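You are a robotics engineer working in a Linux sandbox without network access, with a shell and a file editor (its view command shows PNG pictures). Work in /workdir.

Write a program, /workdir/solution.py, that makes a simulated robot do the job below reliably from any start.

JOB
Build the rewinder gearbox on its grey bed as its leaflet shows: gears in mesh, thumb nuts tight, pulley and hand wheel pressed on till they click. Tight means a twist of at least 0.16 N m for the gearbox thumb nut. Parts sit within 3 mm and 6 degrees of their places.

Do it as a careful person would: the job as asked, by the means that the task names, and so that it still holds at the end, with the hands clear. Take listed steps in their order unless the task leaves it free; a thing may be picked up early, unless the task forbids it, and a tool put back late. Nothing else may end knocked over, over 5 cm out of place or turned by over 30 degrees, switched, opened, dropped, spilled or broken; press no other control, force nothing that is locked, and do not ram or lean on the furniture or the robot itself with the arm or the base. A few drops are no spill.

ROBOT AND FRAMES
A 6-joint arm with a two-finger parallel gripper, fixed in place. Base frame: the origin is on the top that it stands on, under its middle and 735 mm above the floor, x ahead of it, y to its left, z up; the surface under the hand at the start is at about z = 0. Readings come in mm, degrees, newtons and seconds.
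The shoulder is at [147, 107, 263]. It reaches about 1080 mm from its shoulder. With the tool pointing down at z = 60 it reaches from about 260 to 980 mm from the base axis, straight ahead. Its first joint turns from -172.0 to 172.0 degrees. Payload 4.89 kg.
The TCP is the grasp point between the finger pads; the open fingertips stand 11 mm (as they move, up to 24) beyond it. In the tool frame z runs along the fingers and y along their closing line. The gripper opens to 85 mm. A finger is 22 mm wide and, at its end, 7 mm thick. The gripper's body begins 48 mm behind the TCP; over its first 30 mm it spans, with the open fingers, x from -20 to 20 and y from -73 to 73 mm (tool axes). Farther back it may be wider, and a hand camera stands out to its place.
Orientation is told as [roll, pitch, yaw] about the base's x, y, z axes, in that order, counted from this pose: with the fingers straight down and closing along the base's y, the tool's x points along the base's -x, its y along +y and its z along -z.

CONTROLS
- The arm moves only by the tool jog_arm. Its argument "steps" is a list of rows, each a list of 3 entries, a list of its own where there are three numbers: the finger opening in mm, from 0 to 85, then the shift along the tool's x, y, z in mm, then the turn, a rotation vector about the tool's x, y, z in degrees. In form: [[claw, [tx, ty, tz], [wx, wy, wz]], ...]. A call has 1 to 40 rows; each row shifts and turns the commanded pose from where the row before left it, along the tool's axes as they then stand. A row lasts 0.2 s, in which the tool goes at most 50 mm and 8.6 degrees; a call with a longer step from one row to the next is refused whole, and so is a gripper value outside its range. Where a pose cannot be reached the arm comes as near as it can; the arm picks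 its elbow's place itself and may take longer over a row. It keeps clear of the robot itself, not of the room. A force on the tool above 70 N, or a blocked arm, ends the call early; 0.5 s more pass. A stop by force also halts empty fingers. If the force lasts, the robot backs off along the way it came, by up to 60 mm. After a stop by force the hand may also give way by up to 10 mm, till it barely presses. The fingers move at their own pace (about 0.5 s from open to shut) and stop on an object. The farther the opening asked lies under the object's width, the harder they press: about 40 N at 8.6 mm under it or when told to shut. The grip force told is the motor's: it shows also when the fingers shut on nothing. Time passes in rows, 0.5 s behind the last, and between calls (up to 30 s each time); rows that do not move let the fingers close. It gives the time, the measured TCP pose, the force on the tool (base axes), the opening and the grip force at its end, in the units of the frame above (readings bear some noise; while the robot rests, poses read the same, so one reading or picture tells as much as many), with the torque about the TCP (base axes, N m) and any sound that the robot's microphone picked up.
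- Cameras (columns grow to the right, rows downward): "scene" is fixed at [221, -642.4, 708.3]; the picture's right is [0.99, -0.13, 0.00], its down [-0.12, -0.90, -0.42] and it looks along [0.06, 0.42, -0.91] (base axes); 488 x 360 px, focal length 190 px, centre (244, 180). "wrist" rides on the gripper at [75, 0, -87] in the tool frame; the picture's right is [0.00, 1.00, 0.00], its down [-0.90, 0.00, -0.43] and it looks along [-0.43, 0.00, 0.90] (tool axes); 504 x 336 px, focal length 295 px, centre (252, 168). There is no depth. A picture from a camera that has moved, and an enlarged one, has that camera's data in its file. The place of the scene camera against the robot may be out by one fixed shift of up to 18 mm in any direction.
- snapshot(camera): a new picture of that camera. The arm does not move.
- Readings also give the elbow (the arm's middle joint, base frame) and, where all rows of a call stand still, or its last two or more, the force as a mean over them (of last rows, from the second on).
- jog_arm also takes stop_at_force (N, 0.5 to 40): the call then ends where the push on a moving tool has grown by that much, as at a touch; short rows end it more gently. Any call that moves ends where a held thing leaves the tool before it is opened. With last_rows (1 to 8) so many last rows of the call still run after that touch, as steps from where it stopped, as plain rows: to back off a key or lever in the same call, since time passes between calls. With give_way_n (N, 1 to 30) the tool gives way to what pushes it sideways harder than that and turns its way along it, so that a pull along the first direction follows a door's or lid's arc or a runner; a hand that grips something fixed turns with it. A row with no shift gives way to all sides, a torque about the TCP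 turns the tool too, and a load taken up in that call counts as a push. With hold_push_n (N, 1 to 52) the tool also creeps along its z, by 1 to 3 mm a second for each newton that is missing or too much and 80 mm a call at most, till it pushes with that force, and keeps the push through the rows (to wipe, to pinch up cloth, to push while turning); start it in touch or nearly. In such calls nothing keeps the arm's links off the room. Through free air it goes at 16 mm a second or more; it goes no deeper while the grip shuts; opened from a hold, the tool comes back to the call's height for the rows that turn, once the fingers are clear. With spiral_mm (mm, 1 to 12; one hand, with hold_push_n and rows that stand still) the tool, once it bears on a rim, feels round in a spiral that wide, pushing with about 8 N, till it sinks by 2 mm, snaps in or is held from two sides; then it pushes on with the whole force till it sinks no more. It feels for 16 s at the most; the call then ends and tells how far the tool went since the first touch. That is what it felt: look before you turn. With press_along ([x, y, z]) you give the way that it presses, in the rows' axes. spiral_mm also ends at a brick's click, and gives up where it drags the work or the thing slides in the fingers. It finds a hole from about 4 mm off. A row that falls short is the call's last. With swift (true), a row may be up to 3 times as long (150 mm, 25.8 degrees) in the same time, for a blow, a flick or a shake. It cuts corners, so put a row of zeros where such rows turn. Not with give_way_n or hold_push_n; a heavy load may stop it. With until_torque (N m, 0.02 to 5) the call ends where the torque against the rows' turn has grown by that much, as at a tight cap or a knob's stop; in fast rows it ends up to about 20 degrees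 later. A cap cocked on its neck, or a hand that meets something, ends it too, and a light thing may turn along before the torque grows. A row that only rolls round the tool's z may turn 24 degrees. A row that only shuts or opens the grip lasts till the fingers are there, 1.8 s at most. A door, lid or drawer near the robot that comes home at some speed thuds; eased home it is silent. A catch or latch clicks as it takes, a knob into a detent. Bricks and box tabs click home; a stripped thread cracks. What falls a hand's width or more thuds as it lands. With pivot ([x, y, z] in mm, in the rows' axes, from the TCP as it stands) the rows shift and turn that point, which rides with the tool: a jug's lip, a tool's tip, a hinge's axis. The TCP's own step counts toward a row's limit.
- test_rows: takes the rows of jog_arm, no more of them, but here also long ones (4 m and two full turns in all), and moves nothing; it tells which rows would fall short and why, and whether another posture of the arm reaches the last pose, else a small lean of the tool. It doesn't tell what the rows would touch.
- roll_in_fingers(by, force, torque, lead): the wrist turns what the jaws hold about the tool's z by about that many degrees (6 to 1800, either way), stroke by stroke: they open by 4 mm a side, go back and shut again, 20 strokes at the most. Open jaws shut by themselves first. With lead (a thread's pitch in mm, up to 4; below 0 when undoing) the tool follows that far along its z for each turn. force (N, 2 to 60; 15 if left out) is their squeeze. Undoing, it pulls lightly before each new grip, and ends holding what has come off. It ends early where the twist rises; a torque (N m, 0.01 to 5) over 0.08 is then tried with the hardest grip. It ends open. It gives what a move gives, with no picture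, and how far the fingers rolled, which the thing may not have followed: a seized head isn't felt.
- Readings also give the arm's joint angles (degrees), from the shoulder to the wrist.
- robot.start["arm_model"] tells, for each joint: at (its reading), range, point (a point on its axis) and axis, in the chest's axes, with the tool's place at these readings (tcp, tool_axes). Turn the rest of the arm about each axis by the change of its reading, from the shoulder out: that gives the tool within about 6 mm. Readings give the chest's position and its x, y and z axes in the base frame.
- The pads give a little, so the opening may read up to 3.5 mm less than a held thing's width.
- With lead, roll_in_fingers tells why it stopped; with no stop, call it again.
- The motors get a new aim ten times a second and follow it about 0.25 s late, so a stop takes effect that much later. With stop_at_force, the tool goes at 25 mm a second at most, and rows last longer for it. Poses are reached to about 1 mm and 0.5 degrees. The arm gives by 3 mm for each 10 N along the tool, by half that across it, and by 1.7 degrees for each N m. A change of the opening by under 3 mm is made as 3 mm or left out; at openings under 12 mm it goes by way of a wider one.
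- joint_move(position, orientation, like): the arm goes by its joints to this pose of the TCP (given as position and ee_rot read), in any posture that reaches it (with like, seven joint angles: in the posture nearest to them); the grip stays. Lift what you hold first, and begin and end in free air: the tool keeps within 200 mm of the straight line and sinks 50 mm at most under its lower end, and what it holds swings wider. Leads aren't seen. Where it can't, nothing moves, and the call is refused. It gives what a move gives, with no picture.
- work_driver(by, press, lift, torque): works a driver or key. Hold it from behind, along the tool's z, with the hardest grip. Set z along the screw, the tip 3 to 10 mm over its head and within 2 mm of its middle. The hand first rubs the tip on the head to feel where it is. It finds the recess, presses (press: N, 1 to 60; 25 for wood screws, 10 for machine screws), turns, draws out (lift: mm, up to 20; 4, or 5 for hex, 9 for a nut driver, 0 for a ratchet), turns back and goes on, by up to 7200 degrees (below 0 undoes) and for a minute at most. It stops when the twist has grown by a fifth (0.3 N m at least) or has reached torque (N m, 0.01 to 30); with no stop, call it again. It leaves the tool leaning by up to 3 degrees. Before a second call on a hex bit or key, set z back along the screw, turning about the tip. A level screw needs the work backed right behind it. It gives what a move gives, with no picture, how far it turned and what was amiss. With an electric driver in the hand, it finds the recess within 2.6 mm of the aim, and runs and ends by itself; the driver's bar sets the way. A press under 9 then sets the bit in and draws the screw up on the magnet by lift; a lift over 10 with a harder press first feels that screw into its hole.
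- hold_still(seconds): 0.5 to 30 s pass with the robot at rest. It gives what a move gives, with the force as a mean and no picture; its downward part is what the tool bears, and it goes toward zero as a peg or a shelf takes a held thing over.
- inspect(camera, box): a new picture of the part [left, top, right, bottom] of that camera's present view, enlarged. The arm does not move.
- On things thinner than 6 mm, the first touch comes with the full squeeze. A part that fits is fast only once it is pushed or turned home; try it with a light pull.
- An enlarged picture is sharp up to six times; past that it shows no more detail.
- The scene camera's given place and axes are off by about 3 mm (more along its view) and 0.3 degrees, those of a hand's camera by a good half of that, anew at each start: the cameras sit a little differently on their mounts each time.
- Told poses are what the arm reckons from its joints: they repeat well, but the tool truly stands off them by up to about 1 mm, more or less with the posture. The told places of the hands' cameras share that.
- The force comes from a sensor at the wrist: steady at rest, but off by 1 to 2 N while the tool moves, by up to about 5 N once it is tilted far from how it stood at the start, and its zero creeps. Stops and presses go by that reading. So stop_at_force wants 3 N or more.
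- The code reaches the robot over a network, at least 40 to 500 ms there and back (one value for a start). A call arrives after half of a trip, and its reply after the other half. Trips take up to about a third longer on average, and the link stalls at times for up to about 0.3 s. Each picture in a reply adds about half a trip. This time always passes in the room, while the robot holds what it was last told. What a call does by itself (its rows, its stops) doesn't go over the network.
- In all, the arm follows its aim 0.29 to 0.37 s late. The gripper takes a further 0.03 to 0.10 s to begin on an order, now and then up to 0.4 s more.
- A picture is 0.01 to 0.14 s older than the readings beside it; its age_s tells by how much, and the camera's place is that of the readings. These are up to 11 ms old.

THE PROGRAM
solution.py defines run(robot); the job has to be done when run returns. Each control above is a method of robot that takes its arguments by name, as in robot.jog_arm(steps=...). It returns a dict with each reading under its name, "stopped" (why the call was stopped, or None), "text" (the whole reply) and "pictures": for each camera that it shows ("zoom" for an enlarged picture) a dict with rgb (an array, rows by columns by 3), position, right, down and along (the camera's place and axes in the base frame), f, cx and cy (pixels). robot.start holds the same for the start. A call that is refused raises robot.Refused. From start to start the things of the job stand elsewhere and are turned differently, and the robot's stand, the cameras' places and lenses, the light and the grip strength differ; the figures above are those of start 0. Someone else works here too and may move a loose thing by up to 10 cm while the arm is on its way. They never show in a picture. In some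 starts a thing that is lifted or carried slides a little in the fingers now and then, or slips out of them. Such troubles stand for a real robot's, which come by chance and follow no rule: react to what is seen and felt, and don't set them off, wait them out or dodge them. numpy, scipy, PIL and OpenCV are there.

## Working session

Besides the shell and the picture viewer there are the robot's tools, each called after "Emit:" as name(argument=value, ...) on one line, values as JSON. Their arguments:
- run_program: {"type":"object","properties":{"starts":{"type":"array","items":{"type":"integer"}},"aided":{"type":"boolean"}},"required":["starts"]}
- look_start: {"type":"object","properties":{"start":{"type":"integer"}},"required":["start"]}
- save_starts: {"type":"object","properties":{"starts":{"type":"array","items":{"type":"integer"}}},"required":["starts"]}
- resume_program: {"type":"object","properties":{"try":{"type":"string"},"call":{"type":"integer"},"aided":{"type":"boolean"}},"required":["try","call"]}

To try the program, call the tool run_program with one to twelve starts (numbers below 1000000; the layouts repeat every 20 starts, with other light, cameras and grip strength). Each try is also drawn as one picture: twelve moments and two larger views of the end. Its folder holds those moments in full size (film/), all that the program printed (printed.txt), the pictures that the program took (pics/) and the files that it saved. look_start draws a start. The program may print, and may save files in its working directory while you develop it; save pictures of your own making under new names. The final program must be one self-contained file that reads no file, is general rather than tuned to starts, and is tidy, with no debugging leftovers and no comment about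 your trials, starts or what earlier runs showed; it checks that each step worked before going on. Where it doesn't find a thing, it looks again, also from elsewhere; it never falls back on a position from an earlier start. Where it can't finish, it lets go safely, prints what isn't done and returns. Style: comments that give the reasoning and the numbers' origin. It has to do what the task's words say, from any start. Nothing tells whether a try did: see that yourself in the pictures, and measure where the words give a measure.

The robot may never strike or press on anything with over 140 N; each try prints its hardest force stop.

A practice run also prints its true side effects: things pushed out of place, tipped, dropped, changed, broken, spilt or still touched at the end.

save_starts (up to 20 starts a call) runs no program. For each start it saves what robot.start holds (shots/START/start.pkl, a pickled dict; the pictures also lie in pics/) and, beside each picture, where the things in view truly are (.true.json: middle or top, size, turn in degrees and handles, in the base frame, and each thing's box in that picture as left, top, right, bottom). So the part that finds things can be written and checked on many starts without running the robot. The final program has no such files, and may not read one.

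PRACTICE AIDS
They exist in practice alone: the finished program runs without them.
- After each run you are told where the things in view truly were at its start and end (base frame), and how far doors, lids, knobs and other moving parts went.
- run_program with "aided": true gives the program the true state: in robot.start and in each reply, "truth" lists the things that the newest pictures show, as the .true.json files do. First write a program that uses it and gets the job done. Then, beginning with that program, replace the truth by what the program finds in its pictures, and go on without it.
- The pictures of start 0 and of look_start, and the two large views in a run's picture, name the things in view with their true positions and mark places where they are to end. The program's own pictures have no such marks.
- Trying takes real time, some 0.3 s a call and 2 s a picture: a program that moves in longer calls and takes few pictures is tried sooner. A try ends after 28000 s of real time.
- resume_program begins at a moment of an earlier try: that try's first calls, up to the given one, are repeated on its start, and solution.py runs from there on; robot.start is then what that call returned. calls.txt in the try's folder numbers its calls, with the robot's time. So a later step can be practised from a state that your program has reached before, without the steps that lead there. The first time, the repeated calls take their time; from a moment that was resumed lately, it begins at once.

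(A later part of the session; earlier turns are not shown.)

```bash
cd /workdir && cat src/i_job.py src/j_run.py
```

```text
# ---------------------------------------------------------------- the job

SHAFT_FOOT, SHAFT_TOP = 6.0, 78.0
COVER_FOOT = BED_TOP + PILLAR.height
NUT_FOOT = COVER_FOOT + COVER.height
HUB_TOP, WHEEL_FOOT = 92.0, 81.0
BOSS = 14.0             # how high the middle of a nut, the pulley or the hand wheel is over its foot
HOVER = 36.0            # the hold is checked from here; a part can hang 22 mm lower and still be held
NUT_TWIST = 0.24        # half as much again as the 0.16 N m that count as tight
NUT_LEAD = 1.0          # the studs are M6


class Step:
    """A part and where it goes: along the bed, the height of what it has to get over, and of its seat.
    It is lowered till `rest` mm are left to screw or press it down."""

    def __init__(self, kind, u, entry, seat, rest=0.0):
        self.kind, self.u, self.entry, self.seat, self.rest = kind, u, entry, seat, rest


# The leaflet's order. Each gear stands on its spacer.
STEPS = ([Step(SHAFT, u, BED_TOP, SHAFT_FOOT) for u in HOLES]
         + [Step(spacer, u, SHAFT_TOP, BED_TOP) for u, spacer in zip(HOLES, SPACERS)]
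         + [Step(gear, u, SHAFT_TOP, BED_TOP + spacer.height) for u, gear, spacer in zip(HOLES, GEARS, SPACERS)]
         + [Step(PILLAR, u, STUD_TOP, BED_TOP) for u in STUDS]
         + [Step(COVER, 0.0, HUB_TOP, COVER_FOOT)]
         + [Step(NUT, u, STUD_TOP, NUT_FOOT, 7.0) for u in STUDS]
         + [Step(PULLEY, HOLES[0], HUB_TOP, WHEEL_FOOT, 1.5), Step(HAND_WHEEL, HOLES[3], HUB_TOP, WHEEL_FOOT, 1.5)])


class Job(Hand):
    """Builds the gearbox step by step."""

    def __init__(self, robot):
        super().__init__(robot)
        self.todo = list(STEPS)

    def seat(self, step):
        return self.bench.bed @ Pose([step.u, 0, step.seat])

    def over(self, step, z, yaw):
        """The tool's pose that has the held part upright over its seat, with its foot at that height."""
        R = tool_axes(yaw, slant(self.held))
        return Pose(self.bench.bed.out([step.u, 0, z]) - R @ self.held.p, R)

    def plan_yaw(self, step):
        """The hand's yaw with most room at the part's seat, also for twisting it a little."""
        bench, gap = self.bench, self.width + SPARE
        points, options = bench.points_near(bench.bed.p, self.part), []
        for yaw in heading(bench.bed.R[:, 0]) + np.arange(0, 360, step.kind.period or 15):
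            poses = [self.over(step, step.seat + dz, yaw + twist) for dz, twist in ((70, 0), (30, 0), (0, -6), (0, 6))]
            room = min(bench.room(pose, gap, points) for pose in poses)
            if room > -2:
                options.append((min(room, 10) - abs(Posture(poses[0]).roll) / 200, yaw, poses))
        for _, yaw, poses in sorted(options, key=lambda k: -k[0]):
            log('PUT', step.kind.name, step.u, round(_, 1), round(yaw), 'slant', round(slant(self.held)))
            if self.can_stand(poses):
                return yaw
        raise NoWay(f"the hand has no room to fit the {step.kind.name}")

    def foot(self):
        """Where the held part's foot is, in the bed's frame."""
        return self.bench.bed.into((self.arm.pose @ self.held).p)

    def reckon_foot(self, foot):
        """Corrects the hold by what a touch has shown."""
        self.held = self.held.shifted(self.arm.pose.R.T @ self.bench.bed.R @ (foot - self.foot()))

    def lower(self, step, yaw):
        """Threads the held part on, with a little more force each time it is held up. Tells whether it got down."""
        arm, depth, twist = self.arm, step.seat + step.rest, 0.0
        for attempt, next_twist in enumerate((5, -5, 9, -9, 2.5, -2.5, 7)):
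            arm.feel(self.over(step, depth - 4, yaw + twist), min(7 + 3 * attempt, 16))
            z = self.foot()[2]
            log('  foot', self.foot() - [step.u, 0, depth], 'F', self.bench.bed.R.T @ arm.force)
            if z < depth + 2.0:
                return True
            if z > step.entry - 5:
                # It stands on the rim. Feeling round would twist a shaft out of the fingers.
                if attempt > 1 or z > step.entry + 2 or step.kind is SHAFT:
                    return False
                arm.jog(arm.still(3), hold_push_n=8, spiral_mm=4, press_along=(arm.pose.R.T @ -UP).tolist())
                if self.foot()[2] < z - 1.5:
                    self.reckon_foot([step.u, 0, self.foot()[2]])
            elif step.kind in GEARS:        # it stands on its neighbour's teeth, which are 15 degrees apart
                twist = next_twist
                arm.go(self.over(step, z + 2.5, yaw + twist))
            elif attempt > 2:
                return False
        return False

    def put_on(self, step):
        """Fetches the part and lowers it to its place; the fingers still hold it then."""
        arm, felt = self.arm, False
        self.pick(step.kind)
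        yaw = self.plan_yaw(step)
        self.travel(self.over(step, step.entry + HOVER, yaw))
        self.robot.tag = step.kind.name + ' over'
        arm.heard.clear()
        for aside in (0, 0, 1.8, -1.8, 3.5, -3.5):      # the pads fix it one way; the other way it is tried farther out
            if not self.check_hold(felt) and step.kind is not SHAFT:       # a shaft is better tried than put down
                raise Trouble(f"the {step.kind.name} has shifted in the fingers")
            self.reckon_foot(self.foot() + aside * along(yaw) @ self.bench.bed.R)
            arm.go(self.over(step, step.entry + 5, yaw))
            if self.lower(step, yaw):
                return
            u, v, z = self.foot()
            felt = z > step.entry - 5
            if z > step.entry + 1.5:
                self.reckon_foot([u, v, step.entry])
            arm.go(arm.aim.raised(step.entry + HOVER - self.foot()[2]))
        raise Trouble(f"the {step.kind.name} does not go on")

    def in_place(self, step):
        """Looks whether the part is on its seat: by its colour, or by its edges if it is as grey as the bed.
        If it doesn't show, the hand turns to look from two more sides."""
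        part = Part(step.kind, self.seat(step))
        self.rise()
        self.robot.tag = step.kind.name + ' check'
        swing = Posture(Pose(part.place, DOWN)).swing
        for yaw in (None, swing - 60, swing + 60):
            if yaw is not None:
                self.travel(looking_at(part.place, tool_axes(yaw), 170))
            view = self.eye.close(part.points, 8)
            view.open = open_pixels(view)
            log('  seen', round(slide(view, step.kind.outline, part.pose, 2)[1], 2), round(colour_share(view, part, step.kind.colour), 2), truth_of(self, step.kind, part.pose))
            if step.kind.colour in ("steel", "white"):
                if slide(view, step.kind.outline, part.pose, 2)[1] > 0.36:
                    return True
            elif colour_share(view, part, step.kind.colour) > 0.4:
                return True
        return False

    def press(self, step, forces):
        """Presses the shut fingertips on the middle of a fitted part, with each force in turn till it clicks.
        Returns how far over its seat it then is."""
        arm = self.arm
        top = self.seat(step).raised(BOSS + tip_reach(0)).p
        self.rise(0.0)
        self.travel(Pose(top + 16 * UP, tool_axes(heading(-arm.aim.R[:, 0]))))
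        for force in forces:
            if force > 40:      # more than a move can stop at
                arm.jog(arm.still(10), hold_push_n=force)
            else:
                arm.feel(Pose(top - 16 * UP, arm.aim.R), force)
            log('  PRESS', force, round(arm.pose.p[2] - top[2], 1), arm.heard, arm.force)
            if "snap" in " ".join(arm.heard):
                break
        over = arm.pose.p[2] - top[2]
        self.rise()
        return over

    def tighten(self):
        """Rolls the held nut down till the twist rises; its six turns take three calls. Tells whether it did."""
        arm = self.arm
        for _ in range(5):
            reply = arm.take(self.robot.roll_in_fingers(by=1800, force=15, torque=NUT_TWIST, lead=NUT_LEAD))
            arm.claw = arm.gap
            log('  ROLL', reply['stopped'], reply.get('fingers rolled'))
            if reply["stopped"]:
                return "torque asked for" in reply["stopped"]
        return False

    def make_fast(self, step, tight):
        """A nut has to be both tight and down on the cover; a wheel has to click."""
        arm, width = self.arm, step.kind.grips[0].width
        if step.kind is NUT:
            for _ in range(3):
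                over = self.press(step, [5])
                if tight and over < 3:
                    return
                arm.set_claw(width + SPARE)
                arm.go(Pose(self.seat(step).raised(over + NUT.tips + tip_reach(width)).p, arm.aim.R))
                tight = self.tighten()
            raise Unfinished("a thumb nut is on its stud but not tight")
        if step.kind in (PULLEY, HAND_WHEEL):
            self.press(step, [12, 24, 34, 40, 52])
            if "snap" not in " ".join(arm.heard):
                raise Unfinished(f"the {step.kind.name} is on its hub but did not click")

    def fit(self, step):
        """One try at a step. Tells whether the part then is in its place; raises if it is there but not fast."""
        kind, tight = step.kind, False
        try:
            self.put_on(step)
            tight = kind is NUT and self.tighten()
            part = self.let_go()
        except Slipped:
            part, self.part = self.part, None
            log('SLIP', kind.name, self.arm.pose.p)
            self.robot.tag = 'slip'
        place = self.arm.pose.p
        if part is None:
            return False
        if apart(place, self.seat(step).p) > 60 or not self.in_place(step):
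            self.find_fallen(part, place, 250)
            log('  AFTER', truth_of(self, kind, None), [(k.kind.name, k.place.round(), round(tilt_of(k.pose)), round(k.score, 2)) for k in self.candidates(kind)])
            return False
        part.pose, part.fitted = self.seat(step), True
        self.make_fast(step, tight)
        return True

    def free_hand(self):
        """Puts down what the hand still holds, and lifts the hand over all parts."""
        arm = self.arm
        if self.part is not None:
            self.fallen.add(self.part.kind)
            try:
                self.set_down(*landing(self.part.kind, self.held, self.width))
            except Trouble:
                if self.part is not None:
                    arm.feel(arm.aim.raised(-arm.aim.p[2]), 4)
                    self.let_go()
        self.rise(85.0)

    def build(self):
        self.find_everything()
        log('BED', self.bench.bed.p, heading(self.bench.bed.R[:, 0]), [(k.kind.name[:5], round(k.score, 2)) for k in self.bench.parts])
        while self.todo:
            step = self.todo[0]
            for tries_left in range(4, -1, -1):
                try:
                    if self.fit(step):
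                        break
                except Trouble as trouble:
                    log('TROUBLE', repr(trouble))
                    if not tries_left:
                        raise
                    self.free_hand()
                    self.survey(step.kind)
            else:
                raise Trouble(f"the {step.kind.name} was lost again and again")
            self.todo.pop(0)

    def withdraw(self):
        """Leaves the hand open and empty, high over the bench on the near side of the bed."""
        if self.bench is not None:
            self.free_hand()
            spot = at_height(self.bench.bed.out([0, -100, 0]), 280)
            self.travel(Pose(spot, tool_axes(Posture(Pose(spot, DOWN)).swing)))


def run(robot):
    job = Job(robot)
    try:
        job.build()
    except (Trouble, Unfinished, robot.Refused) as trouble:
        print(f"Stopped: {trouble}.")
        print("Not done: " + ", ".join(step.kind.name for step in job.todo) + ".")
    else:
        print("The gearbox is built.")
    try:
        job.withdraw()
    except (Trouble, robot.Refused) as trouble:
        print(f"The hand could not draw back all the way: {trouble}.")
```

```bash
cd /workdir && cat src/h_grip.py
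```

```text
# ---------------------------------------------------------------- choosing a grasp

SPARE = 12.0        # the fingers open this much wider than a part to get round it
SQUEEZE = 10.0      # and ask for this much less to hold it, which gives their full 40 N
MOST_LEAN = 58.0    # so far the wrist can lean every way


def slant(held):
    """The hand's lean at which a part that it holds this way is upright."""
    return math.degrees(math.atan2(held.R[0, 2], -held.R[2, 2]))


def landing(kind, held, width):
    """The hand's lean and the part's tilt for putting it down without the hand meeting the bench first: upright,
    or else so little tilted that it falls on its foot, or else at rest with the least tilt. 360 if there is none."""
    tilts = np.array([*np.arange(0, max(1, kind.topple - 9), 2), *kind.rests])
    leans = slant(held) - np.sign(slant(held)) * tilts
    ups = np.stack([np.sin(np.radians(leans)), 0 * leans, -np.cos(np.radians(leans))])
    tips = np.array([[x, 0, tip_reach(width)] for x in (-11, 11)])
    wrist = np.array([[x * (LINK_RADIUS + 10), 0, z] for x in (-1, 1) for z in (-132, -262)])
    body = np.concatenate([hand_corners(Pose(NONE), width + SPARE, 2), wrist])
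    lowest = np.minimum((tips @ ups).min(0) - 0.5, (body @ ups).min(0) - 5)
    clear = np.flatnonzero((lowest > (held.out(kind.corners) @ ups).min(0)) & (np.abs(leans) < MOST_LEAN))
    return (leans[clear[0]], tilts[clear[0]]) if len(clear) else (0.0, 360.0)


class Grasp:
    """A tool pose for gripping a part (given with its pose, as some have no top) where it is that wide."""

    def __init__(self, tool, pose, width):
        self.tool, self.pose, self.width = tool, pose, width
        self.merit = self.room = 0.0
        self.final = False          # whether the part can be fitted as it is then held
        self.landing = (0.0, 0.0)   # if not, the hand's lean and the part's tilt for putting it down
        self.way = None             # poses from the grasp up to carrying height

    def follow(self, pose):
        """Moves all of it along with the part."""
        change = pose @ self.pose.inverse()
        self.tool, self.pose, self.way = change @ self.tool, pose, [change @ k for k in self.way]


class GraspSearch:
    """Finds a grasp of one part among what stands round it."""

    def __init__(self, bench, part, height, can_stand):
        self.bench, self.part, self.height, self.can_stand = bench, part, height, can_stand
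        self.lift = height - part.points[:, 2].min()
        self.points = bench.points_near(part.place, part)
        self.clutter = bench.clutter[np.hypot(*(bench.clutter - part.place)[:, :2].T) < 300]
        self.swept = np.concatenate([part.points - dz * UP for dz in (0, 7, 15, 30, 50)])
        self.refused = []           # wrist places at which the robot would meet itself
        self.dice = np.random.default_rng(0)

    def rate(self, grasp):
        """Room at the grasp counts most, then room over it, and then keeping away from the arm's limits."""
        tool, gap, posture = grasp.tool, grasp.width + SPARE, Posture(grasp.tool)
        rooms = [self.bench.room(tool.raised(dz), gap, self.points) for dz in (0, 30, self.lift)]
        grasp.room = rooms[0]
        grasp.merit = (min(rooms[0], 8) + 0.5 * np.clip(min(rooms), -20, 10)
                       + 0.2 * np.clip(clearance(tool, gap, self.clutter), -20, 10) - abs(posture.roll) / 100
                       - 0.1 * max(0.0, INNER_REACH + 50 - posture.radius, posture.stretch - (UPPER_ARM + FOREARM - 30)))
        return grasp

    def upright_grasps(self):
        kind, pose = self.part.kind, self.part.pose
        width = kind.grips[0].width
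        for yaw in heading(pose.R[:, 0]) + np.arange(0, 360, kind.period or 10):
            grasp = Grasp(Pose(pose.p + UP * (kind.tips + tip_reach(width)), tool_axes(yaw)), pose, width)
            grasp.final = True
            yield self.rate(grasp)

    def leaning_grasp(self, pose, grip, x):
        """The grasp at a yaw and lean that has the grip's middle so far aside on the pads and back from their tips."""
        yaw, lean, aside, back = x
        kind, R, tip = self.part.kind, tool_axes(yaw, lean), tip_reach(grip.width)
        line = pose.out(np.linspace(UP * grip.low, UP * grip.high, 15))
        tool = self.off_bench(Pose(line[7] - R @ [aside, 0, tip - back], R), tip)
        grasp = self.rate(Grasp(tool, pose, grip.width))
        q = tool.into(line)
        depth = np.minimum(11 - np.abs(q[:, 0]), 18 - np.abs(tip - 18 - q[:, 2]))        # within the 22 x 36 mm pads
        hold = ramp(depth, 0, 2).mean() * (grip.high - grip.low) / grip.least
        free = min(clearance(tool, grip.width + SPARE, self.swept), clearance(tool, grip.width + 7, self.part.points))
        put_lean, tilt = grasp.landing = landing(kind, tool.inverse() @ pose, grip.width)
        grasp.final = kind is SHAFT and tilt == 0       # it would not stand safely on the bench
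        if hold < 1 or free < 1.5 or tilt > 180 or (kind is SHAFT and tilt > 0 and self.part.upright):
            grasp.room = -math.inf
        grasp.merit += (20 * min(hold, 1) + 2 * min(hold, 2) + min(depth.max(), 4) + 3 * min(free, 1.6) + min(free, 2.5)
                        - 0.06 * abs(lean) - 0.06 * abs(put_lean) - 0.08 * tilt - 2 * (tilt > 0) - 8 * (tilt >= 90)
                        - 20 * (grasp.room == -math.inf) - 20 * self.near_refused(tool))
        return grasp

    def leaning_grasps(self):
        """The best of random grasps, each improved by small steps. The fingers close level and across the part's axis."""
        part, kind, trials = self.part, self.part.kind, []
        poses = [part.pose]
        if kind.either_way and not part.upright:
            poses.append(part.pose @ Pose(UP * kind.height, about_y(180)))
        any_yaw = abs(part.pose.R[2, 2]) > 0.995 and not kind.period
        ahead = heading(part.pose.R[:, 0 if kind.period else 2])
        for _ in range(1500):
            pose, grip = poses[self.dice.integers(len(poses))], kind.grips[self.dice.integers(len(kind.grips))]
            yaw = self.dice.uniform(0, 360) if any_yaw else ahead + 180 * self.dice.integers(2)
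            x = np.array([yaw, self.dice.uniform(-55, 70), self.dice.normal(0, 6), self.dice.uniform(-6, 18)])
            trials.append((self.leaning_grasp(pose, grip, x).merit, pose, grip, x))
        for _, pose, grip, x in sorted(trials, key=lambda k: -k[0])[:12]:
            _, x = climb(lambda y: self.leaning_grasp(pose, grip, y).merit, x, [10 * any_yaw, 8, 4, 4], 120)
            yield self.leaning_grasp(pose, grip, x)

    def end_grasps(self):
        """A part that has rolled up against something is taken by its ends and laid elsewhere."""
        kind, pose = self.part.kind, self.part.pose
        if abs(tilt_of(pose) - 90) < 6:
            tip, middle = tip_reach(kind.height), pose.out(UP * kind.height / 2)
            for side, lean, aside in itertools.product((-90, 90), range(-30, 41, 10), (-8, -4, 0, 4, 8)):
                R = tool_axes(heading(pose.R[:, 2]) + side, lean)
                tool = Pose(middle - R @ [aside, 0, tip - 7], R)
                grasp = self.rate(Grasp(self.off_bench(tool, tip), pose, kind.height))
                grasp.merit -= 0.1 * abs(lean) + 0.2 * abs(aside)
                grasp.landing = (lean, 90.0)
                if tip - grasp.tool.into(middle)[2] > 2:
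                    yield grasp

    def off_bench(self, tool, tip):
        lowest = tool.out([[-11, 0, tip], [11, 0, tip]])[:, 2].min()
        return tool.raised(max(0.0, self.bench.bed.p[2] + 0.7 - lowest))

    def near_refused(self, tool):
        wrist = Posture(tool).wrist
        return any(np.linalg.norm(wrist - other) < 15 for other in self.refused)

    def way_out(self, grasp, least):
        """Poses from the grasp up to carrying height that all have more than the least room: straight
        up, or else felt out step by step on the record. None if there are none."""
        bench, gap = self.bench, grasp.width + SPARE
        load = (grasp.tool.inverse() @ grasp.pose).out(self.part.kind.corners)
        way = [grasp.tool.raised(dz) for dz in np.linspace(0, self.lift, 8)]
        if all(bench.room(pose, gap, self.points) > least for pose in way):
            return way

        def merit(pose):
            room, lowest = bench.room(pose, gap, self.points, load), pose.out(load)[:, 2].min()
            if room < least or lowest < 2 or clearance(pose, gap, self.part.points) < 1.5:
                return -math.inf
            return min(room, 14) + 0.3 * min(lowest, self.height + 5) - 0.05 * apart(pose.p, bench.bed.p)

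        way = [grasp.tool]
        for count in range(30):
            size = min(1.0, 0.4 + 0.2 * count)
            way.append(max((Pose(way[-1].p + 12 * size * unit(self.dice.normal([0, 0, 0.5])),
                                 turn(self.dice.normal(0, 2 * size, 3)) @ way[-1].R) for _ in range(40)), key=merit))
            if merit(way[-1]) == -math.inf:
                return None
            if way[-1].out(load)[:, 2].min() > self.height and bench.room(way[-1], gap, self.points, load) > 10:
                return way
        return None

    def best(self):
        """Upright if that can be done. The record errs by some 4 mm on the safe side, hence the last resort."""
        leaning, ends = self.leaning_grasps, self.end_grasps
        rounds = [(self.upright_grasps, 0.5)] if self.part.upright else []
        for options, least in rounds + [(leaning, 2), (leaning, 0.5), (ends, 0.5), (leaning, -1), (ends, -3), (leaning, -5)]:
            for grasp in sorted((k for k in options() if k.room > least), key=lambda k: -k.merit)[:12]:
                if not self.near_refused(grasp.tool):
                    grasp.way = self.way_out(grasp, least)
                    if grasp.way is None:
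                        continue
                    if self.can_stand(grasp.way[::-3] + [grasp.tool]):
                        return grasp
                    self.refused.append(Posture(grasp.tool).wrist)
        raise NoWay(f"the fingers can't get round the {self.part.kind.name}")


# ---------------------------------------------------------------- picking up and setting down

class Hand(Scout):
    """Picks parts up and lets them go."""

    def viewpoint(self, part, way):
        """A pose over the way's end from which the camera looks down on the part steeply."""
        points = self.bench.points_near(part.place, part)
        for z, shift in ((200, 40), (200, 0), (160, 20)):
            pose = Pose(at_height(way[-1].p, max(z, way[-1].p[2])) - shift * at_height(way[-1].R[:, 0], 0), way[-1].R)
            if (all(self.bench.room(pose.toward(way[-1], share), 85, points) > 8 for share in (0, 0.5, 1))
                    and self.eye.blind(pose).shows(part.points, 8).mean() > 0.9):
                return pose
        return way[-1]

    def strange_near(self, view, place):
        """Whether something with a part's colour lies within 60 mm of the place that is not on record."""
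        known = hull_mask(view, [hull for part in self.bench.parts for hull in part.hulls])
        known = cv2.dilate(known, np.ones((2 * math.ceil(9 * view.scale(place)) + 1,) * 2, np.uint8))
        painted = np.max([paint(view, colour) for colour in PAINTS], 0) * self.hide_known(view).open > 0.7
        strange = cv2.erode((painted & (known == 0)).astype(np.uint8), np.ones((3, 3), np.uint8))
        return (strange * hull_mask(view, [circle(60, 0, 20) + at_height(place, 0)])).sum() > 50 * view.scale(place) ** 2

    def measure(self, part, grasp):
        """Fits a standing part in a picture from the viewpoint and in one from just outside of the grasp,
        which also tells the spacers apart. Tells whether it was there in both."""
        arm, kind = self.arm, part.kind
        kinds = SPACERS if kind in SPACERS else [kind]
        shape = kinds[-1].points[kinds[-1].points[:, 2] > kind.height - 45]
        freedom = ON_BENCH + (YAW_FREE if kind.period else [])
        far, fits = self.eye.close(part.pose.out(shape), 10), {}
        for k in kinds:
            turns = (-3, -1.5, 0, 1.5, 3) if kind.period else (0,)
            pose, score = max((slide(far, k.outline, part.pose @ Pose(NONE, about_z(a)), 13 if kind is SHAFT else 9) for a in turns), key=lambda f: f[1])
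            log('  far', k.name, pose.p, round(score, 2))
            if score > 0.3:
                fits[k] = refine([far], k.outline, pose, freedom)[0]
        if not fits:
            return False
        grasp.follow(fits.get(kind, next(iter(fits.values()))))
        outside = [k for k in grasp.way if clearance(k, 0.0, grasp.pose.out(shape)) > 12] or grasp.way[-1:]
        arm.claw = grasp.width + SPARE
        arm.move(between(arm.aim, outside[-1]) + outside[::-1])
        near, best = self.eye.close(grasp.pose.out(shape), 8), 0.3
        for k, first in fits.items():
            second, score = slide(near, k.outline, first, 3.5)
            if score > best:
                second = refine([near], k.outline, second, freedom)[0]
                best, part.kind, part.pose, part.score = score, k, meeting(far, first, near, second, k.height), 1.0
            log('  near', k.name, second.p - first.p, part.pose.p, round(score, 2))
        if best > 0.3:
            grasp.follow(part.pose)
        return best > 0.3

    def grip(self, part, grasp):
        """Goes in round the part along the way, shuts the fingers and takes it out. Tells whether they got it."""
        arm, way, width = self.arm, grasp.way, grasp.width
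        here = int(np.argmin([np.linalg.norm(k.p - arm.aim.p) for k in way]))
        arm.go(way[here])
        if hand_corners(grasp.tool, width)[:, 2].min() < part.points[:, 2].min() + 1.2:
            # The bench is felt, as the pictures give its height only to a millimetre.
            arm.feel(grasp.tool.raised(-4), 5, way[:here][::-1])
            arm.go(arm.aim.raised(tip_reach(width) - tip_reach(width + SPARE) + 0.3))
        else:
            arm.feel(grasp.tool, 7, way[1:here][::-1])
        if np.linalg.norm(arm.pose.p - grasp.tool.p) < 4:
            arm.set_claw(max(0.0, width - SQUEEZE))
            if abs(arm.gap - width) < 3.0:
                self.part, self.held, self.width = part, arm.pose.inverse() @ grasp.pose, width
                if grasp.final:
                    self.note_hold()
            else:
                arm.set_claw(width + SPARE)
        arm.move([k for k in way if k.p[2] > arm.aim.p[2] + 2] or way[-1:])
        return self.part is not None

    def hold_picture(self):
        kind = self.part.kind
        return self.eye.close((self.arm.pose @ self.held).out(kind.points[np.abs(kind.points[:, 0]) < 60]), 10)

    def see_hold(self, view, lifts, way, spreads):
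        """The held part's pose in the tool's axes by the picture, or None. It is searched from each of the lifts,
        4 mm along the way, then fitted within the spreads: mm upward and level between the pads, degrees of turn in them."""
        tool, kind = view.tool, self.part.kind
        outline, y = FREE_SHAFT if kind is SHAFT else kind.outline, tool.R[:, 1]
        expected = tool @ self.held @ self.bias
        found, score = max((slide(view, outline, expected.raised(lift), 4, np.array([way, y])) for lift in lifts),
                           key=lambda k: k[1] - 0.003 * np.linalg.norm(k[0].p - expected.p))
        freedom = [(spreads[0] * UP, NONE), (spreads[1] * np.cross(y, UP), NONE), (0.5 * y, NONE), (NONE, spreads[2] * y)]
        found, _ = refine([view], outline, found, freedom, (5, 4, 3, 2, 2))
        log('  seehold', round(score, 2), round(_, 2), round(slide(view, outline, found, 0.3)[1], 2))
        return tool.inverse() @ found if slide(view, outline, found, 0.3)[1] > 0.3 else None

    def note_hold(self):
        """The pads centre a part and square it up. What the picture then makes of its pose is the fit's own error."""
        axis, y = self.held.R[:, 2], self.arm.pose.R[:, 1]
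        self.held = Pose(self.held.p * [1, 0, 1], turn(np.degrees(np.cross(axis, unit(axis * [1, 0, 1])))) @ self.held.R)
        self.bias = Pose(NONE)
        seen = self.see_hold(self.hold_picture(), [0], np.cross(y, UP), (2, 2, 1))
        if seen is not None and np.linalg.norm(seen.p - self.held.p) < 2.5:
            self.bias = self.held.inverse() @ seen

    def check_hold(self, felt):
        """A part may have slid in the fingers, most likely up or down, unless its height was just felt.
        Two pictures, 14 mm over each other, keep the edges of the background out of the fit.
        Tells whether the part is seen, and no higher than lets it reach its seat before the fingertips touch."""
        arm, first = self.arm, self.hold_picture()
        arm.go(arm.aim.raised(-14))
        view, y = self.hold_picture(), arm.pose.R[:, 1]
        if arm.gap < self.width - 4.5:
            raise Slipped("it is no longer in the fingers")
        view.twin = first
        if felt:
            seen = self.see_hold(view, [0], np.cross(y, UP), (0.5, 3, 3))
        else:
            seen = self.see_hold(view, range(-18, 7, 6), UP, (3, 1.5, 2))
        if seen is None:
            return False
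        self.robot.note('hold', self.part.kind.name, self.held, self.bias)
        before, self.held = self.held, seen @ self.bias.inverse()
        log('  hold', self.held.p - before.p, turn_of(self.held.R @ before.R.T)[1].round(1), 'bias', self.bias.p)
        return (self.held.p - before.p) @ arm.pose.R[2] < 3

    def let_go(self):
        part, self.part = self.part, None
        part.pose = self.arm.pose @ self.held
        self.arm.set_claw(self.width + SPARE)
        return part

    def free_spots(self, wanted):
        """Bare spots of the bench that the hand reaches upright: near ones first, with the room wanted round them."""
        bench = self.bench
        spots = bench.cells[::2, ::2][bench.bare[::2, ::2]]
        taken = np.concatenate([bench.points(self.part), bench.cells[~bench.bare]])
        free = cKDTree(taken[:, :2]).query(spots[:, :2])[0] - self.part.kind.radius
        cost = np.hypot(*(spots - self.part.place)[:, :2].T) + 10 * np.maximum(wanted - free, 0)
        reach = np.hypot(*(spots - SHOULDER)[:, :2].T)
        return spots[[i for i in np.argsort(cost) if free[i] > 32 and 360 < reach[i] < 870]]

    def set_down(self, lean, tilt, wanted=35.0):
        """Puts the held part on a free spot with the hand at that lean, to take it anew from there."""
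        bench, arm, kind = self.bench, self.arm, self.part.kind
        log('  LAND', kind.name, 'slant', round(slant(self.held)), 'lean', round(lean), 'tilt', tilt)
        for spot in self.free_spots(wanted + (0 if tilt == 0 else 20 if tilt < 90 else 55)):
            points = np.concatenate([bench.points_near(spot, self.part), bench.clutter])
            upright = Pose(at_height(spot, 30), tool_axes(heading(spot - SHOULDER)))
            # Leaning across the arm's direction leaves the wrist most room, now and for the next grasp.
            for yaw in heading(spot - SHOULDER) + np.array([90, -90, 60, -60, 120, -120, 0]):
                R = tool_axes(yaw, lean)
                goal = Pose(spot - at_height(R @ self.held.out(kind.centre), (self.load @ R[2]).min()), R)
                poses = [self.above(goal), goal.raised(50), goal]
                if (bench.room(goal.raised(-20 if lean == 0 else 0), self.width + SPARE, points) > 1
                        and min(bench.room(pose, self.width + SPARE, points) for pose in (upright, *poses[:2], goal.raised(8))) > 8
                        and self.can_stand(poses)):
                    try:
                        self.travel(goal.raised(25))
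                    except NoWay:
                        continue
                    arm.feel(goal.raised(-6), 5)
                    part = self.let_go()
                    part.studied = False
                    if tilt == 0:
                        part.pose = Pose(at_height(part.pose.p, bench.bed.p[2]), about_z(heading(part.pose.R[:, 0])))
                    else:
                        self.find_fallen(part, spot, 110)
                    return
        raise NoWay(f"there is no free spot to put the {kind.name} on")

    def find_fallen(self, part, place, radius):
        self.bench.parts.remove(part)
        self.fallen.add(part.kind)
        self.look_round(place, part.kind, radius)

    def candidates(self, kind):
        """The parts on record that may be of this kind, the likeliest first."""
        def doubts(part):
            return sum(colour == part.kind.colour and apart(place, part.place) < 12 for colour, place in self.misses)

        parts = [k for k in self.bench.parts if not k.fitted and doubts(k) < 2
                 and (k.kind is kind or kind in SPACERS and k.kind in SPACERS and k.score < 1)]
        return sorted(parts, key=lambda k: 0.3 * doubts(k) + 0.015 * abs(k.kind.height - kind.height) - k.score + 0.3 * (k.score < SURE_MATCH))

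    def take(self, part, kind):
        """One attempt at a part on record. Tells whether the hand then holds that kind, ready to be fitted."""
        place, recorded = part.place, part.kind
        if not part.studied and (not part.upright or recorded in self.fallen and recorded is not SHAFT):
            self.robot.tag = kind.name + ' study'
            if not self.study(part):
                raise Missing()
        grasp = GraspSearch(self.bench, part, self.carrying_height(), self.can_stand).best()
        look = self.viewpoint(part, grasp.way) if part.upright else grasp.way[-1]
        log('PICK', kind.name, place, 'tilt', round(tilt_of(part.pose)), 'lean', round(math.degrees(math.asin(grasp.tool.R[2, 0]))), 'yaw', round(heading(-grasp.tool.R[:, 0])), 'n', len(grasp.way), 'room', round(grasp.room, 1), 'w', grasp.width)
        self.robot.tag = kind.name + ' look'
        self.rise(grasp.width + SPARE if look is grasp.way[-1] else 85.0)
        self.travel(look)
        if part.upright:
            if self.looked_at is None or apart(self.looked_at, place) > 100:
                if self.strange_near(self.eye.wide(), place):
                    log('STRANGE')
                    self.look_round(place, kind)
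                    return False
            if not self.measure(part, grasp):
                raise Missing()
            if part.kind is not recorded or part.kind is not kind:
                return False
        if not self.grip(part, grasp):
            log('NO GRIP')
            self.fallen.add(kind)
            raise Missing()
        if kind is SHAFT:
            self.misses.append((kind.colour, place))
        if not grasp.final:
            self.set_down(*grasp.landing)
        return grasp.final

    def make_room(self, part):
        """Moves the nearest standing part aside that may be in the hand's way. Tells whether there was one."""
        others = [k for k in self.bench.parts if k is not part and not k.fitted and k.upright and k.kind not in (SHAFT, RACK)]
        for other in sorted(others, key=lambda k: cdist(k.points, part.points).min()):
            if cdist(other.points, part.points).min() < 60:
                with contextlib.suppress(Missing, NoWay):
                    if self.take(other, other.kind):
                        self.set_down(0.0, 0.0, 80.0)
                    return True
                if self.part is not None:
                    raise NoWay(f"there is no free spot for the {other.kind.name}")
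        return False

    def pick(self, kind):
        """Finds a loose part of that kind and takes it; where it isn't as recorded, looks again."""
        surveys, moved, self.looked_at = 0, 0, None
        for _ in range(25):
            if not self.candidates(kind):
                if surveys == 3:
                    break
                surveys += 1
                self.misses.clear()
                self.survey(kind)
                continue
            part = self.candidates(kind)[0]
            miss = (kind.colour, part.place)
            try:
                if self.take(part, kind):
                    return
            except Missing:
                log('MISSING')
                self.misses.append(miss)
                self.bench.parts = [k for k in self.bench.parts if k.fitted or not k.overlaps(part)]
                self.look_round(miss[1], kind)
            except NoWay:
                log('NOWAY')
                if self.part is not None:
                    raise
                moved += 1
                if moved > 3 or not self.make_room(part):
                    self.misses += [miss, miss]
        raise Unfinished(f"no {kind.name} could be found and picked up")
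```

```bash
cd /workdir && cat src/f_room.py src/g_move.py
```

```text
# ---------------------------------------------------------------- keeping clear

@functools.lru_cache(None)
def hand_boxes(gap):
    """The hand as boxes in the tool's axes, mirrored in y: corner, corner and the room to leave.
    The sizes are those described, and the linkage's as seen in pictures."""
    tip, g = tip_reach(gap), gap / 2
    swing = math.radians(33) - math.asin((g - 5.7) / 57.5)
    knee, heel = np.array([g + 31, tip - 51]), np.array([37 + 32 * math.cos(swing), -84 + 32 * math.sin(swing)])
    inner = 5.7 + (g - 5.7) * 29 / (tip + 33)
    shin, calf = (2 * knee + heel) / 3, (knee + 2 * heel) / 3
    return np.array([
        (-11, g, tip - 20, 11, g + 8, tip, 0),                          # fingertips
        (-11, g, tip - 37, 11, g + 17, tip - 20, 1),                    # rest of the pads
        (-20, min(g, inner), -48, 20, g + 14, tip - 40, 1),             # inner links
        (-14, g, knee[1], 14, knee[0], tip - 37, 2),                    # outer links, in four steps
        (-14, g, shin[1], 14, max(knee[0], shin[0]), knee[1], 2),
        (-14, g, calf[1], 14, max(shin[0], calf[0]), shin[1], 2),
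        (-14, -heel[0], heel[1] - 9, 14, heel[0], calf[1], 2),
        (-20, -42, -78, 20, 42, -48, 2),                                # body
        (-38, -42, -140, 38, 42, -78, 2),
        (38, -46, -104, 96, 46, -68, 5),                                # camera
    ], float)


def hand_corners(tool, gap, first=0):
    picks = [[x, y, z] for x in (0, 3) for y in (1, 4) for z in (2, 5)]
    corners = hand_boxes(gap)[first:, picks].reshape(-1, 3)
    return tool.out(np.concatenate([corners, corners * [1, -1, 1]]))


LINK_RADIUS = 44.0      # the wrist's links are 80 mm thick; the arm's model is good to some 4 mm


def arm_spine(tool):
    """Points along the middle of the wrist's links and the forearm, with the ends of their housings."""
    posture = Posture(tool)
    wrist, end, z = posture.wrist, posture.forearm_end, tool.R[:, 2]
    middle = end + WRIST_ASIDE * along(posture.swing + 90)
    links = ((wrist + 110 * z, wrist - 20 * z, 6), (1.1 * wrist - 0.1 * middle, 1.1 * middle - 0.1 * wrist, 6),
             (middle, 1.15 * end - 0.15 * middle, 7), (end, posture.elbow, 14))
    return np.concatenate([np.linspace(*link) for link in links])


def box_distance(q, low, high):
    """Signed distance of points to boxes."""
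    d = np.maximum(low - q[:, None], q[:, None] - high)
    return np.linalg.norm(np.maximum(d, 0), axis=2) + np.minimum(d.max(2), 0)


def clearance(tool, gap, points, load=None):
    """The least room in mm between the robot, with what it holds (points in the tool's axes),
    and the points; 30 stands for plenty."""
    room, q = 30.0, tool.into(points)
    near = q[(np.abs(q[:, 0] - 28) < 100) & (np.abs(q[:, 1]) < 105) & (np.abs(q[:, 2] + 58) < 112)]
    if len(near):
        boxes = hand_boxes(gap)
        near[:, 1] = np.abs(near[:, 1])
        room = min(room, (box_distance(near, boxes[:, :3], boxes[:, 3:6]) - boxes[:, 6]).min())
    if load is not None and len(q):
        room = min(room, box_distance(q, load.min(0), load.max(0)).min())
    spine = arm_spine(tool)
    tall = points[points[:, 2] > spine[:, 2].min() - LINK_RADIUS - 30]
    return min(room, cdist(tall, spine).min() - LINK_RADIUS) if len(tall) else room


HALF_SPAN = 600.0       # the hand keeps this near to the bed; as far off stands the robot, at the bench's end


class Bench:
    """What is known to stand on the bench."""

    def __init__(self, bed):
        self.bed, self.parts = bed, []
        self.fixed = bed.out(np.concatenate([solid.points for solid in BED_SOLIDS]))
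        self.hulls = [bed.out(solid.corners) for solid in BED_SOLIDS[:2]]
        self.wall = None                    # how far behind the bed the bench ends
        self.cells = level_grid(Pose(at_height(bed.p, 0), bed.R), 640, 480, 10)
        self.bare = np.zeros(self.cells.shape[:2], bool)        # where the bench's own top was seen
        self.clutter = np.zeros((0, 3))     # the outside of whatever else may stand there

    def add_leaflet(self, pose):
        points = pose.out(tent_points(*LEAFLET))
        self.fixed = np.concatenate([self.fixed, points])
        self.hulls.append(points)

    def map_clutter(self, views):
        """A point that is seen in front of bare wood is empty. What can't be shown empty that way,
        and is neither a part nor the bed or leaflet, is kept away from where there is a choice."""
        levels = self.cells + np.arange(0, 201, 20)[:, None, None, None] * UP
        empty, seen = np.zeros(levels.shape[:3], bool), np.zeros(self.bare.shape, bool)
        for view in views:
            wood = cv2.erode(paint(view, "wood"), np.ones((3, 3))) * view.open
            empty |= [(sample(wood, view.project(k)) > 0.5) & (view.camera.into(k)[..., 2] > 8) for k in levels]
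            seen |= sample(view.open, view.project(self.cells)) > 0.5
        self.bare |= empty[0]
        known = cKDTree(self.points()[:, :2]).query(self.cells[..., :2])[0] < 25
        filled = ~np.logical_or.accumulate(empty) & seen & ~known
        self.clutter = levels[filled & ~binary_erosion(filled)] + 20 * UP
        wide = cv2.erode(self.bare.astype(np.uint8), np.ones((3, 3), np.uint8)) > 0
        self.wall = max(self.bed.into(self.cells[wide])[:, 1].max() + 15, self.bed.into(self.fixed)[:, 1].max())

    def points(self, without=None):
        return np.concatenate([self.fixed] + [part.points for part in self.parts if part is not without])

    def points_near(self, point, without=None):
        points = self.points(without)
        return points[(np.hypot(*(points - point)[:, :2].T) < 380) | (points[:, 2] > 100)]

    def room(self, tool, gap, points, load=None):
        """The least room to these points, the bench's top and the wall; below 0 also where out of reach."""
        if not Posture(tool).reachable() or abs(self.bed.into(tool.p)[0]) > HALF_SPAN:
            return -50.0
        corners, spine = hand_corners(tool, gap, 2), arm_spine(tool)
        # test_rows takes no heed of the fingers' opening, so the open hand is kept off the forearm here.
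        if cdist(hand_corners(tool, 85.0), spine[-14:]).min() < LINK_RADIUS + 30:
            return -50.0
        room = min(clearance(tool, gap, points, load), corners[:, 2].min() - 2, spine[:, 2].min() - LINK_RADIUS - 10)
        if self.wall is not None:
            behind = max(self.bed.into(corners)[:, 1].max(), self.bed.into(spine)[:, 1].max() + LINK_RADIUS)
            room = min(room, self.wall - 12 - behind)
        return room


# ---------------------------------------------------------------- getting about and looking round

LEAST_MATCH = 0.42      # in overviews the silhouettes of real parts match by 0.5 to 0.9
SURE_MATCH = 0.63       # from close by they reach 0.67; plugs and the like stay under 0.6


def looking_at(point, R, z):
    """The tool's pose at that height from which the point shows in the middle of the picture's part over the fingers."""
    sight, camera = R @ about_y(-17) @ UP, R @ MOUNT.p
    return Pose(point + sight * (z + camera[2] - point[2]) / sight[2] - camera, R)


class Scout:
    """Moves the hand safely over the bench, and keeps the record of what stands on it."""

    def __init__(self, robot):
        self.robot = robot
        self.arm = Arm(robot)
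        self.eye = Eye(self.arm)
        self.bench = None
        self.part, self.held = None, None       # the part in the fingers, and its pose in the tool's axes
        self.width = 0.0                        # how wide it is between the pads
        self.bias = None                        # how the picture at the grasp differed from that pose
        self.misses = []                        # (colour, place) where a close look showed no such part
        self.fallen = set()                     # kinds of which one may lie any way up
        self.looked_at = None                   # the middle of the last look round

    @property
    def load(self):
        return None if self.part is None else self.held.out(self.part.kind.corners)

    def carrying_height(self):
        """Hand and load pass 16 mm over the studs and all parts."""
        return 16 + max([STUD_TOP] + [part.points[:, 2].max() for part in self.bench.parts if part is not self.part])

    def above(self, tool):
        points = np.concatenate([hand_corners(tool, self.arm.claw), arm_spine(tool) - LINK_RADIUS * UP])
        if self.part is not None:
            points = np.concatenate([points, tool.out(self.load)])
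        return tool.raised(max(0.0, self.carrying_height() - points[:, 2].min()))

    def rise(self, claw=None):
        """Lifts the hand over all parts; only there do the fingers change their opening."""
        self.arm.go(self.above(self.arm.aim))
        if claw is not None and claw != self.arm.claw:
            self.arm.set_claw(claw)

    def routes(self, start, end):
        """Ways from start to end, the plain ones first: each end may first draw back from the leaflet,
        or toward the bed, before the hand turns."""
        bed = self.bench.bed
        detours = [[NONE, -80 * bed.R[:, 1], 0.4 * at_height(bed.out([0, -60, 0]) - pose.p, 0), -170 * bed.R[:, 1]]
                   for pose in (start, end)]
        for top in (0, 220, 320):
            for i, j in sorted(itertools.product(range(4), repeat=2), key=sum):
                a, b = start.shifted(detours[0][i]), end.shifted(detours[1][j])
                a, b = (pose.raised(max(0.0, top - pose.p[2])) for pose in (a, b))
                for arc in (False, True):
                    yield between(start, a) + between(a, b, arc) + between(b, end)

    def searched_routes(self, start, end, clear):
        """Ways found by growing a tree of random clear steps from each end, till their newest tips can be joined."""
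        dice, trees = np.random.default_rng(0), ([[start]], [[end]])
        for count in range(1500):
            tree, other = trees[count % 2], trees[1 - count % 2]
            way = tree[-1 - int(len(tree) * dice.random() ** 3)]
            base = way[-1].toward(between(way[-1], other[-1][-1])[0], dice.random())
            step = between(way[-1], self.above(Pose(base.p + dice.normal(0, 20, 3), turn(dice.normal(0, 4, 3)) @ base.R)))
            if all(map(clear, step)):
                tree.append(way + step)
                link = between(trees[0][-1][-1], trees[1][-1][-1])
                if all(map(clear, link)):
                    yield trees[0][-1] + link + trees[1][-1][::-1]

    def clear_routes(self, start, end, points, search):
        """Routes that leave 10 mm of room to the points, or as much as their ends do."""
        def room(pose):
            return self.bench.room(pose, self.arm.claw, points, self.load)

        points = points[points[:, 2] > 25]
        wanted = min(11.0, room(start), room(end)) - 1
        if room(end) > -6:
            yield from (route for route in self.routes(start, end) if all(room(pose) > wanted for pose in route))
            if search:
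                yield from self.searched_routes(start, end, lambda pose: room(pose) > wanted)

    def travel(self, goal):
        """Straight up, over everything or round it, and straight down to the goal."""
        arm, known = self.arm, self.bench.points(self.part)
        start, end = self.above(arm.aim), self.above(goal)
        for points in (np.concatenate([known, self.bench.clutter]), known):
            for route in itertools.islice(self.clear_routes(start, end, points, points is known), 8):
                poses = between(arm.aim, start) + [start] + route + [end] + between(end, goal)
                if arm.allows(poses):
                    return arm.move(poses)
        raise NoWay("there is no clear way for the arm")

    def can_stand(self, poses):
        """Whether the robot's own check passes these poses, whatever it says of the way there."""
        way = between(self.arm.aim, poses[0], True)[::4] + poses
        short = self.robot.test_rows(steps=self.arm.rows(way)).get("would fall short", "")
        return all(int(row) <= len(way) - len(poses) for row in re.findall(r"\d+", short.split("(")[0]))

    # ---- the bed

    def spot_bed_from_above(self):
        """Looks outward from high up and near the robot's column, where the hand meets nothing."""
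        arm = self.arm
        arm.go(Pose(at_height(arm.aim.p, max(400.0, arm.aim.p[2])), arm.aim.R))
        first = heading(arm.pose.p - SHOULDER)
        for offset in (0, -25, 25, -50, 50, -80, 80):
            azimuth = first + offset
            for radius, lean in ((340, -8), (400, 0)):
                poses = between(arm.aim, Pose(at_height(SHOULDER + radius * along(azimuth), 400), tool_axes(azimuth, lean)), True)
                if abs(azimuth) < 100 and arm.allows(poses):
                    arm.move(poses)
                    view = self.eye.wide()
                    self.eye.wood = wood_chroma(view)
                    bed = None if self.eye.wood is None else spot_bed(view, self.eye.wood)
                    if bed is not None:
                        yield bed
                        arm.go(Pose(at_height(arm.aim.p, 400), arm.aim.R))
                    break

    def measure_bed(self, bed):
        """Pictures of the four holes with the hand turned all round and once leaning give the bed's
        place and the camera's true mount. None if they don't agree."""
        arm, eye, views = self.arm, self.eye, []
        swing = Posture(Pose(bed.p, DOWN)).swing
        for roll, z, lean in ((0, 210, 0), (-70, 130, 0), (-140, 130, 0), (-70, 150, 22),
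                              (0, 130, 0), (70, 130, 0), (140, 130, 0), (70, 190, 0)):
            pose = looking_at(at_height(bed.p, BED_TOP), tool_axes(swing - roll, lean), z)
            if not views:
                arm.move(between(arm.aim, Pose(at_height(pose.p, 400), pose.R), True))
            if not arm.allows(between(arm.aim, pose)):
                continue
            arm.go(pose)
            if not views:       # a bed that was cut off in the overview may be out by a hole or two
                wide = eye.wide()
                contrast, bed = max((hole_contrast(wide, bed @ Pose([u, 0, 0]), 14, 5) for u in range(-72, 73, 18)), key=lambda k: k[0])
                if contrast < 0.2:
                    return None
            views.append(eye.close(bed.out([[u, 0, BED_TOP] for u in HOLES]), 32))
        for _ in range(2):
            bed, error = calibrate(eye, views, bed)
        if error > 0.5:
            eye.mount = MOUNT
            return None
        return bed if np.median([label_side(view, bed) for view in views]) > 0 else bed @ Pose(NONE, about_z(180))

    # ---- the loose parts

    def stations(self, cells):
        """Poses for overviews, 45 mm higher than the leaflet, and which of the cells each one shows
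        within 39 degrees of the vertical."""
        bench, options = self.bench, []
        for radius, lean in ((300, 22), (420, 22), (540, 22), (650, 22), (720, 12), (800, 0), (860, -8)):
            for azimuth in np.arange(-100, 101, 3000 / radius):
                pose = Pose(at_height(SHOULDER + radius * along(azimuth), 310), tool_axes(azimuth, lean))
                behind = bench.bed.into([pose.p, *arm_spine(pose)[:19]])[:, 1].max()
                if Posture(pose).reachable(10) and behind < (bench.wall or 340) - 100 and abs(bench.bed.into(pose.p)[0]) < HALF_SPAN:
                    view = self.eye.blind(pose)
                    options.append((pose, view.shows(cells, 15) & (unit(view.camera.p - cells)[:, 2] > 0.78)))
        return options

    def overviews(self, cells):
        """Pictures in which each of these cells shows twice, as far as the arm can manage it."""
        self.rise(85.0)
        options, wanted, views = self.stations(cells), np.full(len(cells), 2), []
        while options:
            gains = np.array([(wanted[shown] ** 2).sum() for _, shown in options])
            if gains.max() < 6:
                break
            pose, shown = options.pop(int(np.argmax(gains / [600 + apart(k[0].p, self.arm.pose.p) for k in options])))
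            try:
                if self.bench.wall is None:
                    poses = between(self.arm.aim, pose, True)
                    if not self.arm.allows(poses):
                        continue
                    self.arm.move(poses)
                else:
                    self.travel(pose)
            except NoWay:
                continue
            views.append(self.eye.wide())
            wanted[shown] = np.maximum(wanted[shown] - 1, 0)
            options = [k for k in options if apart(k[0].p, pose.p) > 90]
        return views

    def hide_known(self, view):
        """Leaves the fingers, the leaflet and the gearbox out of all searches in this picture."""
        view.open = open_pixels(view, self.bench.hulls + [k for part in self.bench.parts if part.fitted for k in part.hulls])
        return view

    def take_stock(self, views, inside, wanted):
        """Brings the record of the loose parts in a region up to date. A part stays on it unless bare bench shows
        in its place or something else matches clearly better. The wanted kind is also looked for lying down."""
        bench = self.bench
        views = [self.hide_known(view) for view in views]
        bench.parts = [k for k in bench.parts if k.fitted or k.kind is not SHAFT or not k.upright]
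        old = [k for k in bench.parts if not k.fitted and inside(k.place)]
        bench.parts = [k for k in bench.parts if k not in old]
        found = [k for k in old if all(colour_share(view, k, "wood") < 0.5 for view in views)]
        for part in found:
            part.score = max(LEAST_MATCH, match_silhouette(views, part.kind, part.pose, 0)[0] + 0.1)
        for kind in LOOSE_KINDS + [SHAFT] * (wanted is SHAFT and SHAFT in self.fallen):
            tilts = (0, *kind.rests) if kind is wanted else (0,)
            found += [Part(kind, pose.raised(bench.bed.p[2]), score) for score, pose in sightings(views, kind, inside, tilts)]
        # A shaft has no colour of its own, so all else comes first.
        for part in sorted(found, key=lambda k: (k.kind is SHAFT, -k.score)):
            if part.score >= LEAST_MATCH and inside(part.place) and not any(part.overlaps(k) for k in bench.parts if not k.fitted):
                bench.parts.append(part)
        if sum(k.fitted and k.kind is SHAFT for k in bench.parts) < len(HOLES):
            bench.parts += [Part(SHAFT, rack.pose @ Pose([x, 0, RACK_FLOOR]), rack.score)
                            for rack in bench.parts if rack.kind is RACK for x in RACK_HOLES]

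    def survey(self, wanted=None):
        """Looks over all of the bench that the arm can reach."""
        bench, bed = self.bench, self.bench.bed
        cells = level_grid(bed @ Pose([0, -50, 0]), 560, 320, 40).reshape(-1, 3)
        reach, q = np.hypot(*(cells - SHOULDER)[:, :2].T), bed.into(cells)
        views = self.overviews(cells[(reach > 170) & (reach < 1020) & ((np.abs(q[:, 0]) > 200) | (q[:, 1] < 150))])
        if bench.wall is None:
            score, leaflet = find_leaflet([self.hide_known(view) for view in views], bed)
            if score < 0.3:
                raise Trouble("the leaflet was not found")
            bench.add_leaflet(leaflet)
        bench.parts = [part for part in bench.parts if part.fitted]
        self.take_stock(views, lambda p: apart(p, SHOULDER) < 1060 and (np.abs(bed.into(p)[:2]) < [620, 440]).all(), wanted)
        bench.map_clutter(views)

    def look_round(self, place, wanted, radius=170.0):
        cells = level_grid(Pose(at_height(place, 0)), radius, radius, 30).reshape(-1, 3)
        cells = cells[np.hypot(*(cells - place)[:, :2].T) < radius]
        self.take_stock(self.overviews(cells), lambda p: apart(p, place) < radius, wanted)
        self.looked_at = place

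    def study(self, part):
        """Finds how a fallen part lies, from close by and from sides as different as can be had.
        Tells whether it is there."""
        bench, kind, place = self.bench, part.kind, part.place
        self.rise(85.0)
        points, others, views = bench.points_near(place), cKDTree(bench.points(part)), []
        poses = [self.above(looking_at(place, tool_axes(yaw, lean), 140)) for yaw in range(0, 360, 20) for lean in (-30, -10, 10, 25)]
        poses = [k for k in poses if Posture(k).reachable(8) and bench.room(k, 85, points) > 15 and self.eye.blind(k).shows(place, 40)]
        poses = [k for k in poses if clearance(k, 85, bench.clutter) > 5] or poses
        poses = [k for k in poses if others.query(np.linspace(place, (k @ MOUNT).p, 30)[3:])[0].min() > 12] or poses
        sights = [UP]
        while poses and len(views) < 3:
            pose = min(poses, key=lambda k: max(unit((k @ MOUNT).p - place) @ sight for sight in sights))
            poses.remove(pose)
            try:
                self.travel(pose)
            except NoWay:
                continue
            views.append(self.hide_known(self.eye.close(place, kind.radius + kind.height / 2 + 30)))
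            sights.append(unit(views[-1].camera.p - place))
        spot, angle = at_height(place, bench.bed.p[2]), heading(part.pose.R[:, 0])
        rests = [best_rest(views, kind, spot, angle, (tilt,)) for tilt in (0, *kind.rests)]
        score, pose = max(rests, key=lambda k: k[0])
        free_score, free_pose = free_fit(views, kind, pose)
        log('  STUDY', kind.name, len(views), [round(k[0], 2) for k in rests], pose.out(kind.centre), 'free', round(free_score, 2), free_pose.out(kind.centre), round(tilt_of(free_pose)), truth_near(self, kind, place))
        part.pose, part.studied = free_pose if free_score > score + 0.1 else pose, True
        return free_score > (0.5 if kind is SHAFT else SURE_MATCH)      # steel mirrors the bench

    def find_everything(self):
        for rough in self.spot_bed_from_above():
            bed = self.measure_bed(rough)
            if bed is not None:
                self.bench = Bench(bed)
                self.arm.go(Pose(at_height(self.arm.aim.p, 310), self.arm.aim.R))
                return self.survey()
        raise Trouble("the bed was not found")
```

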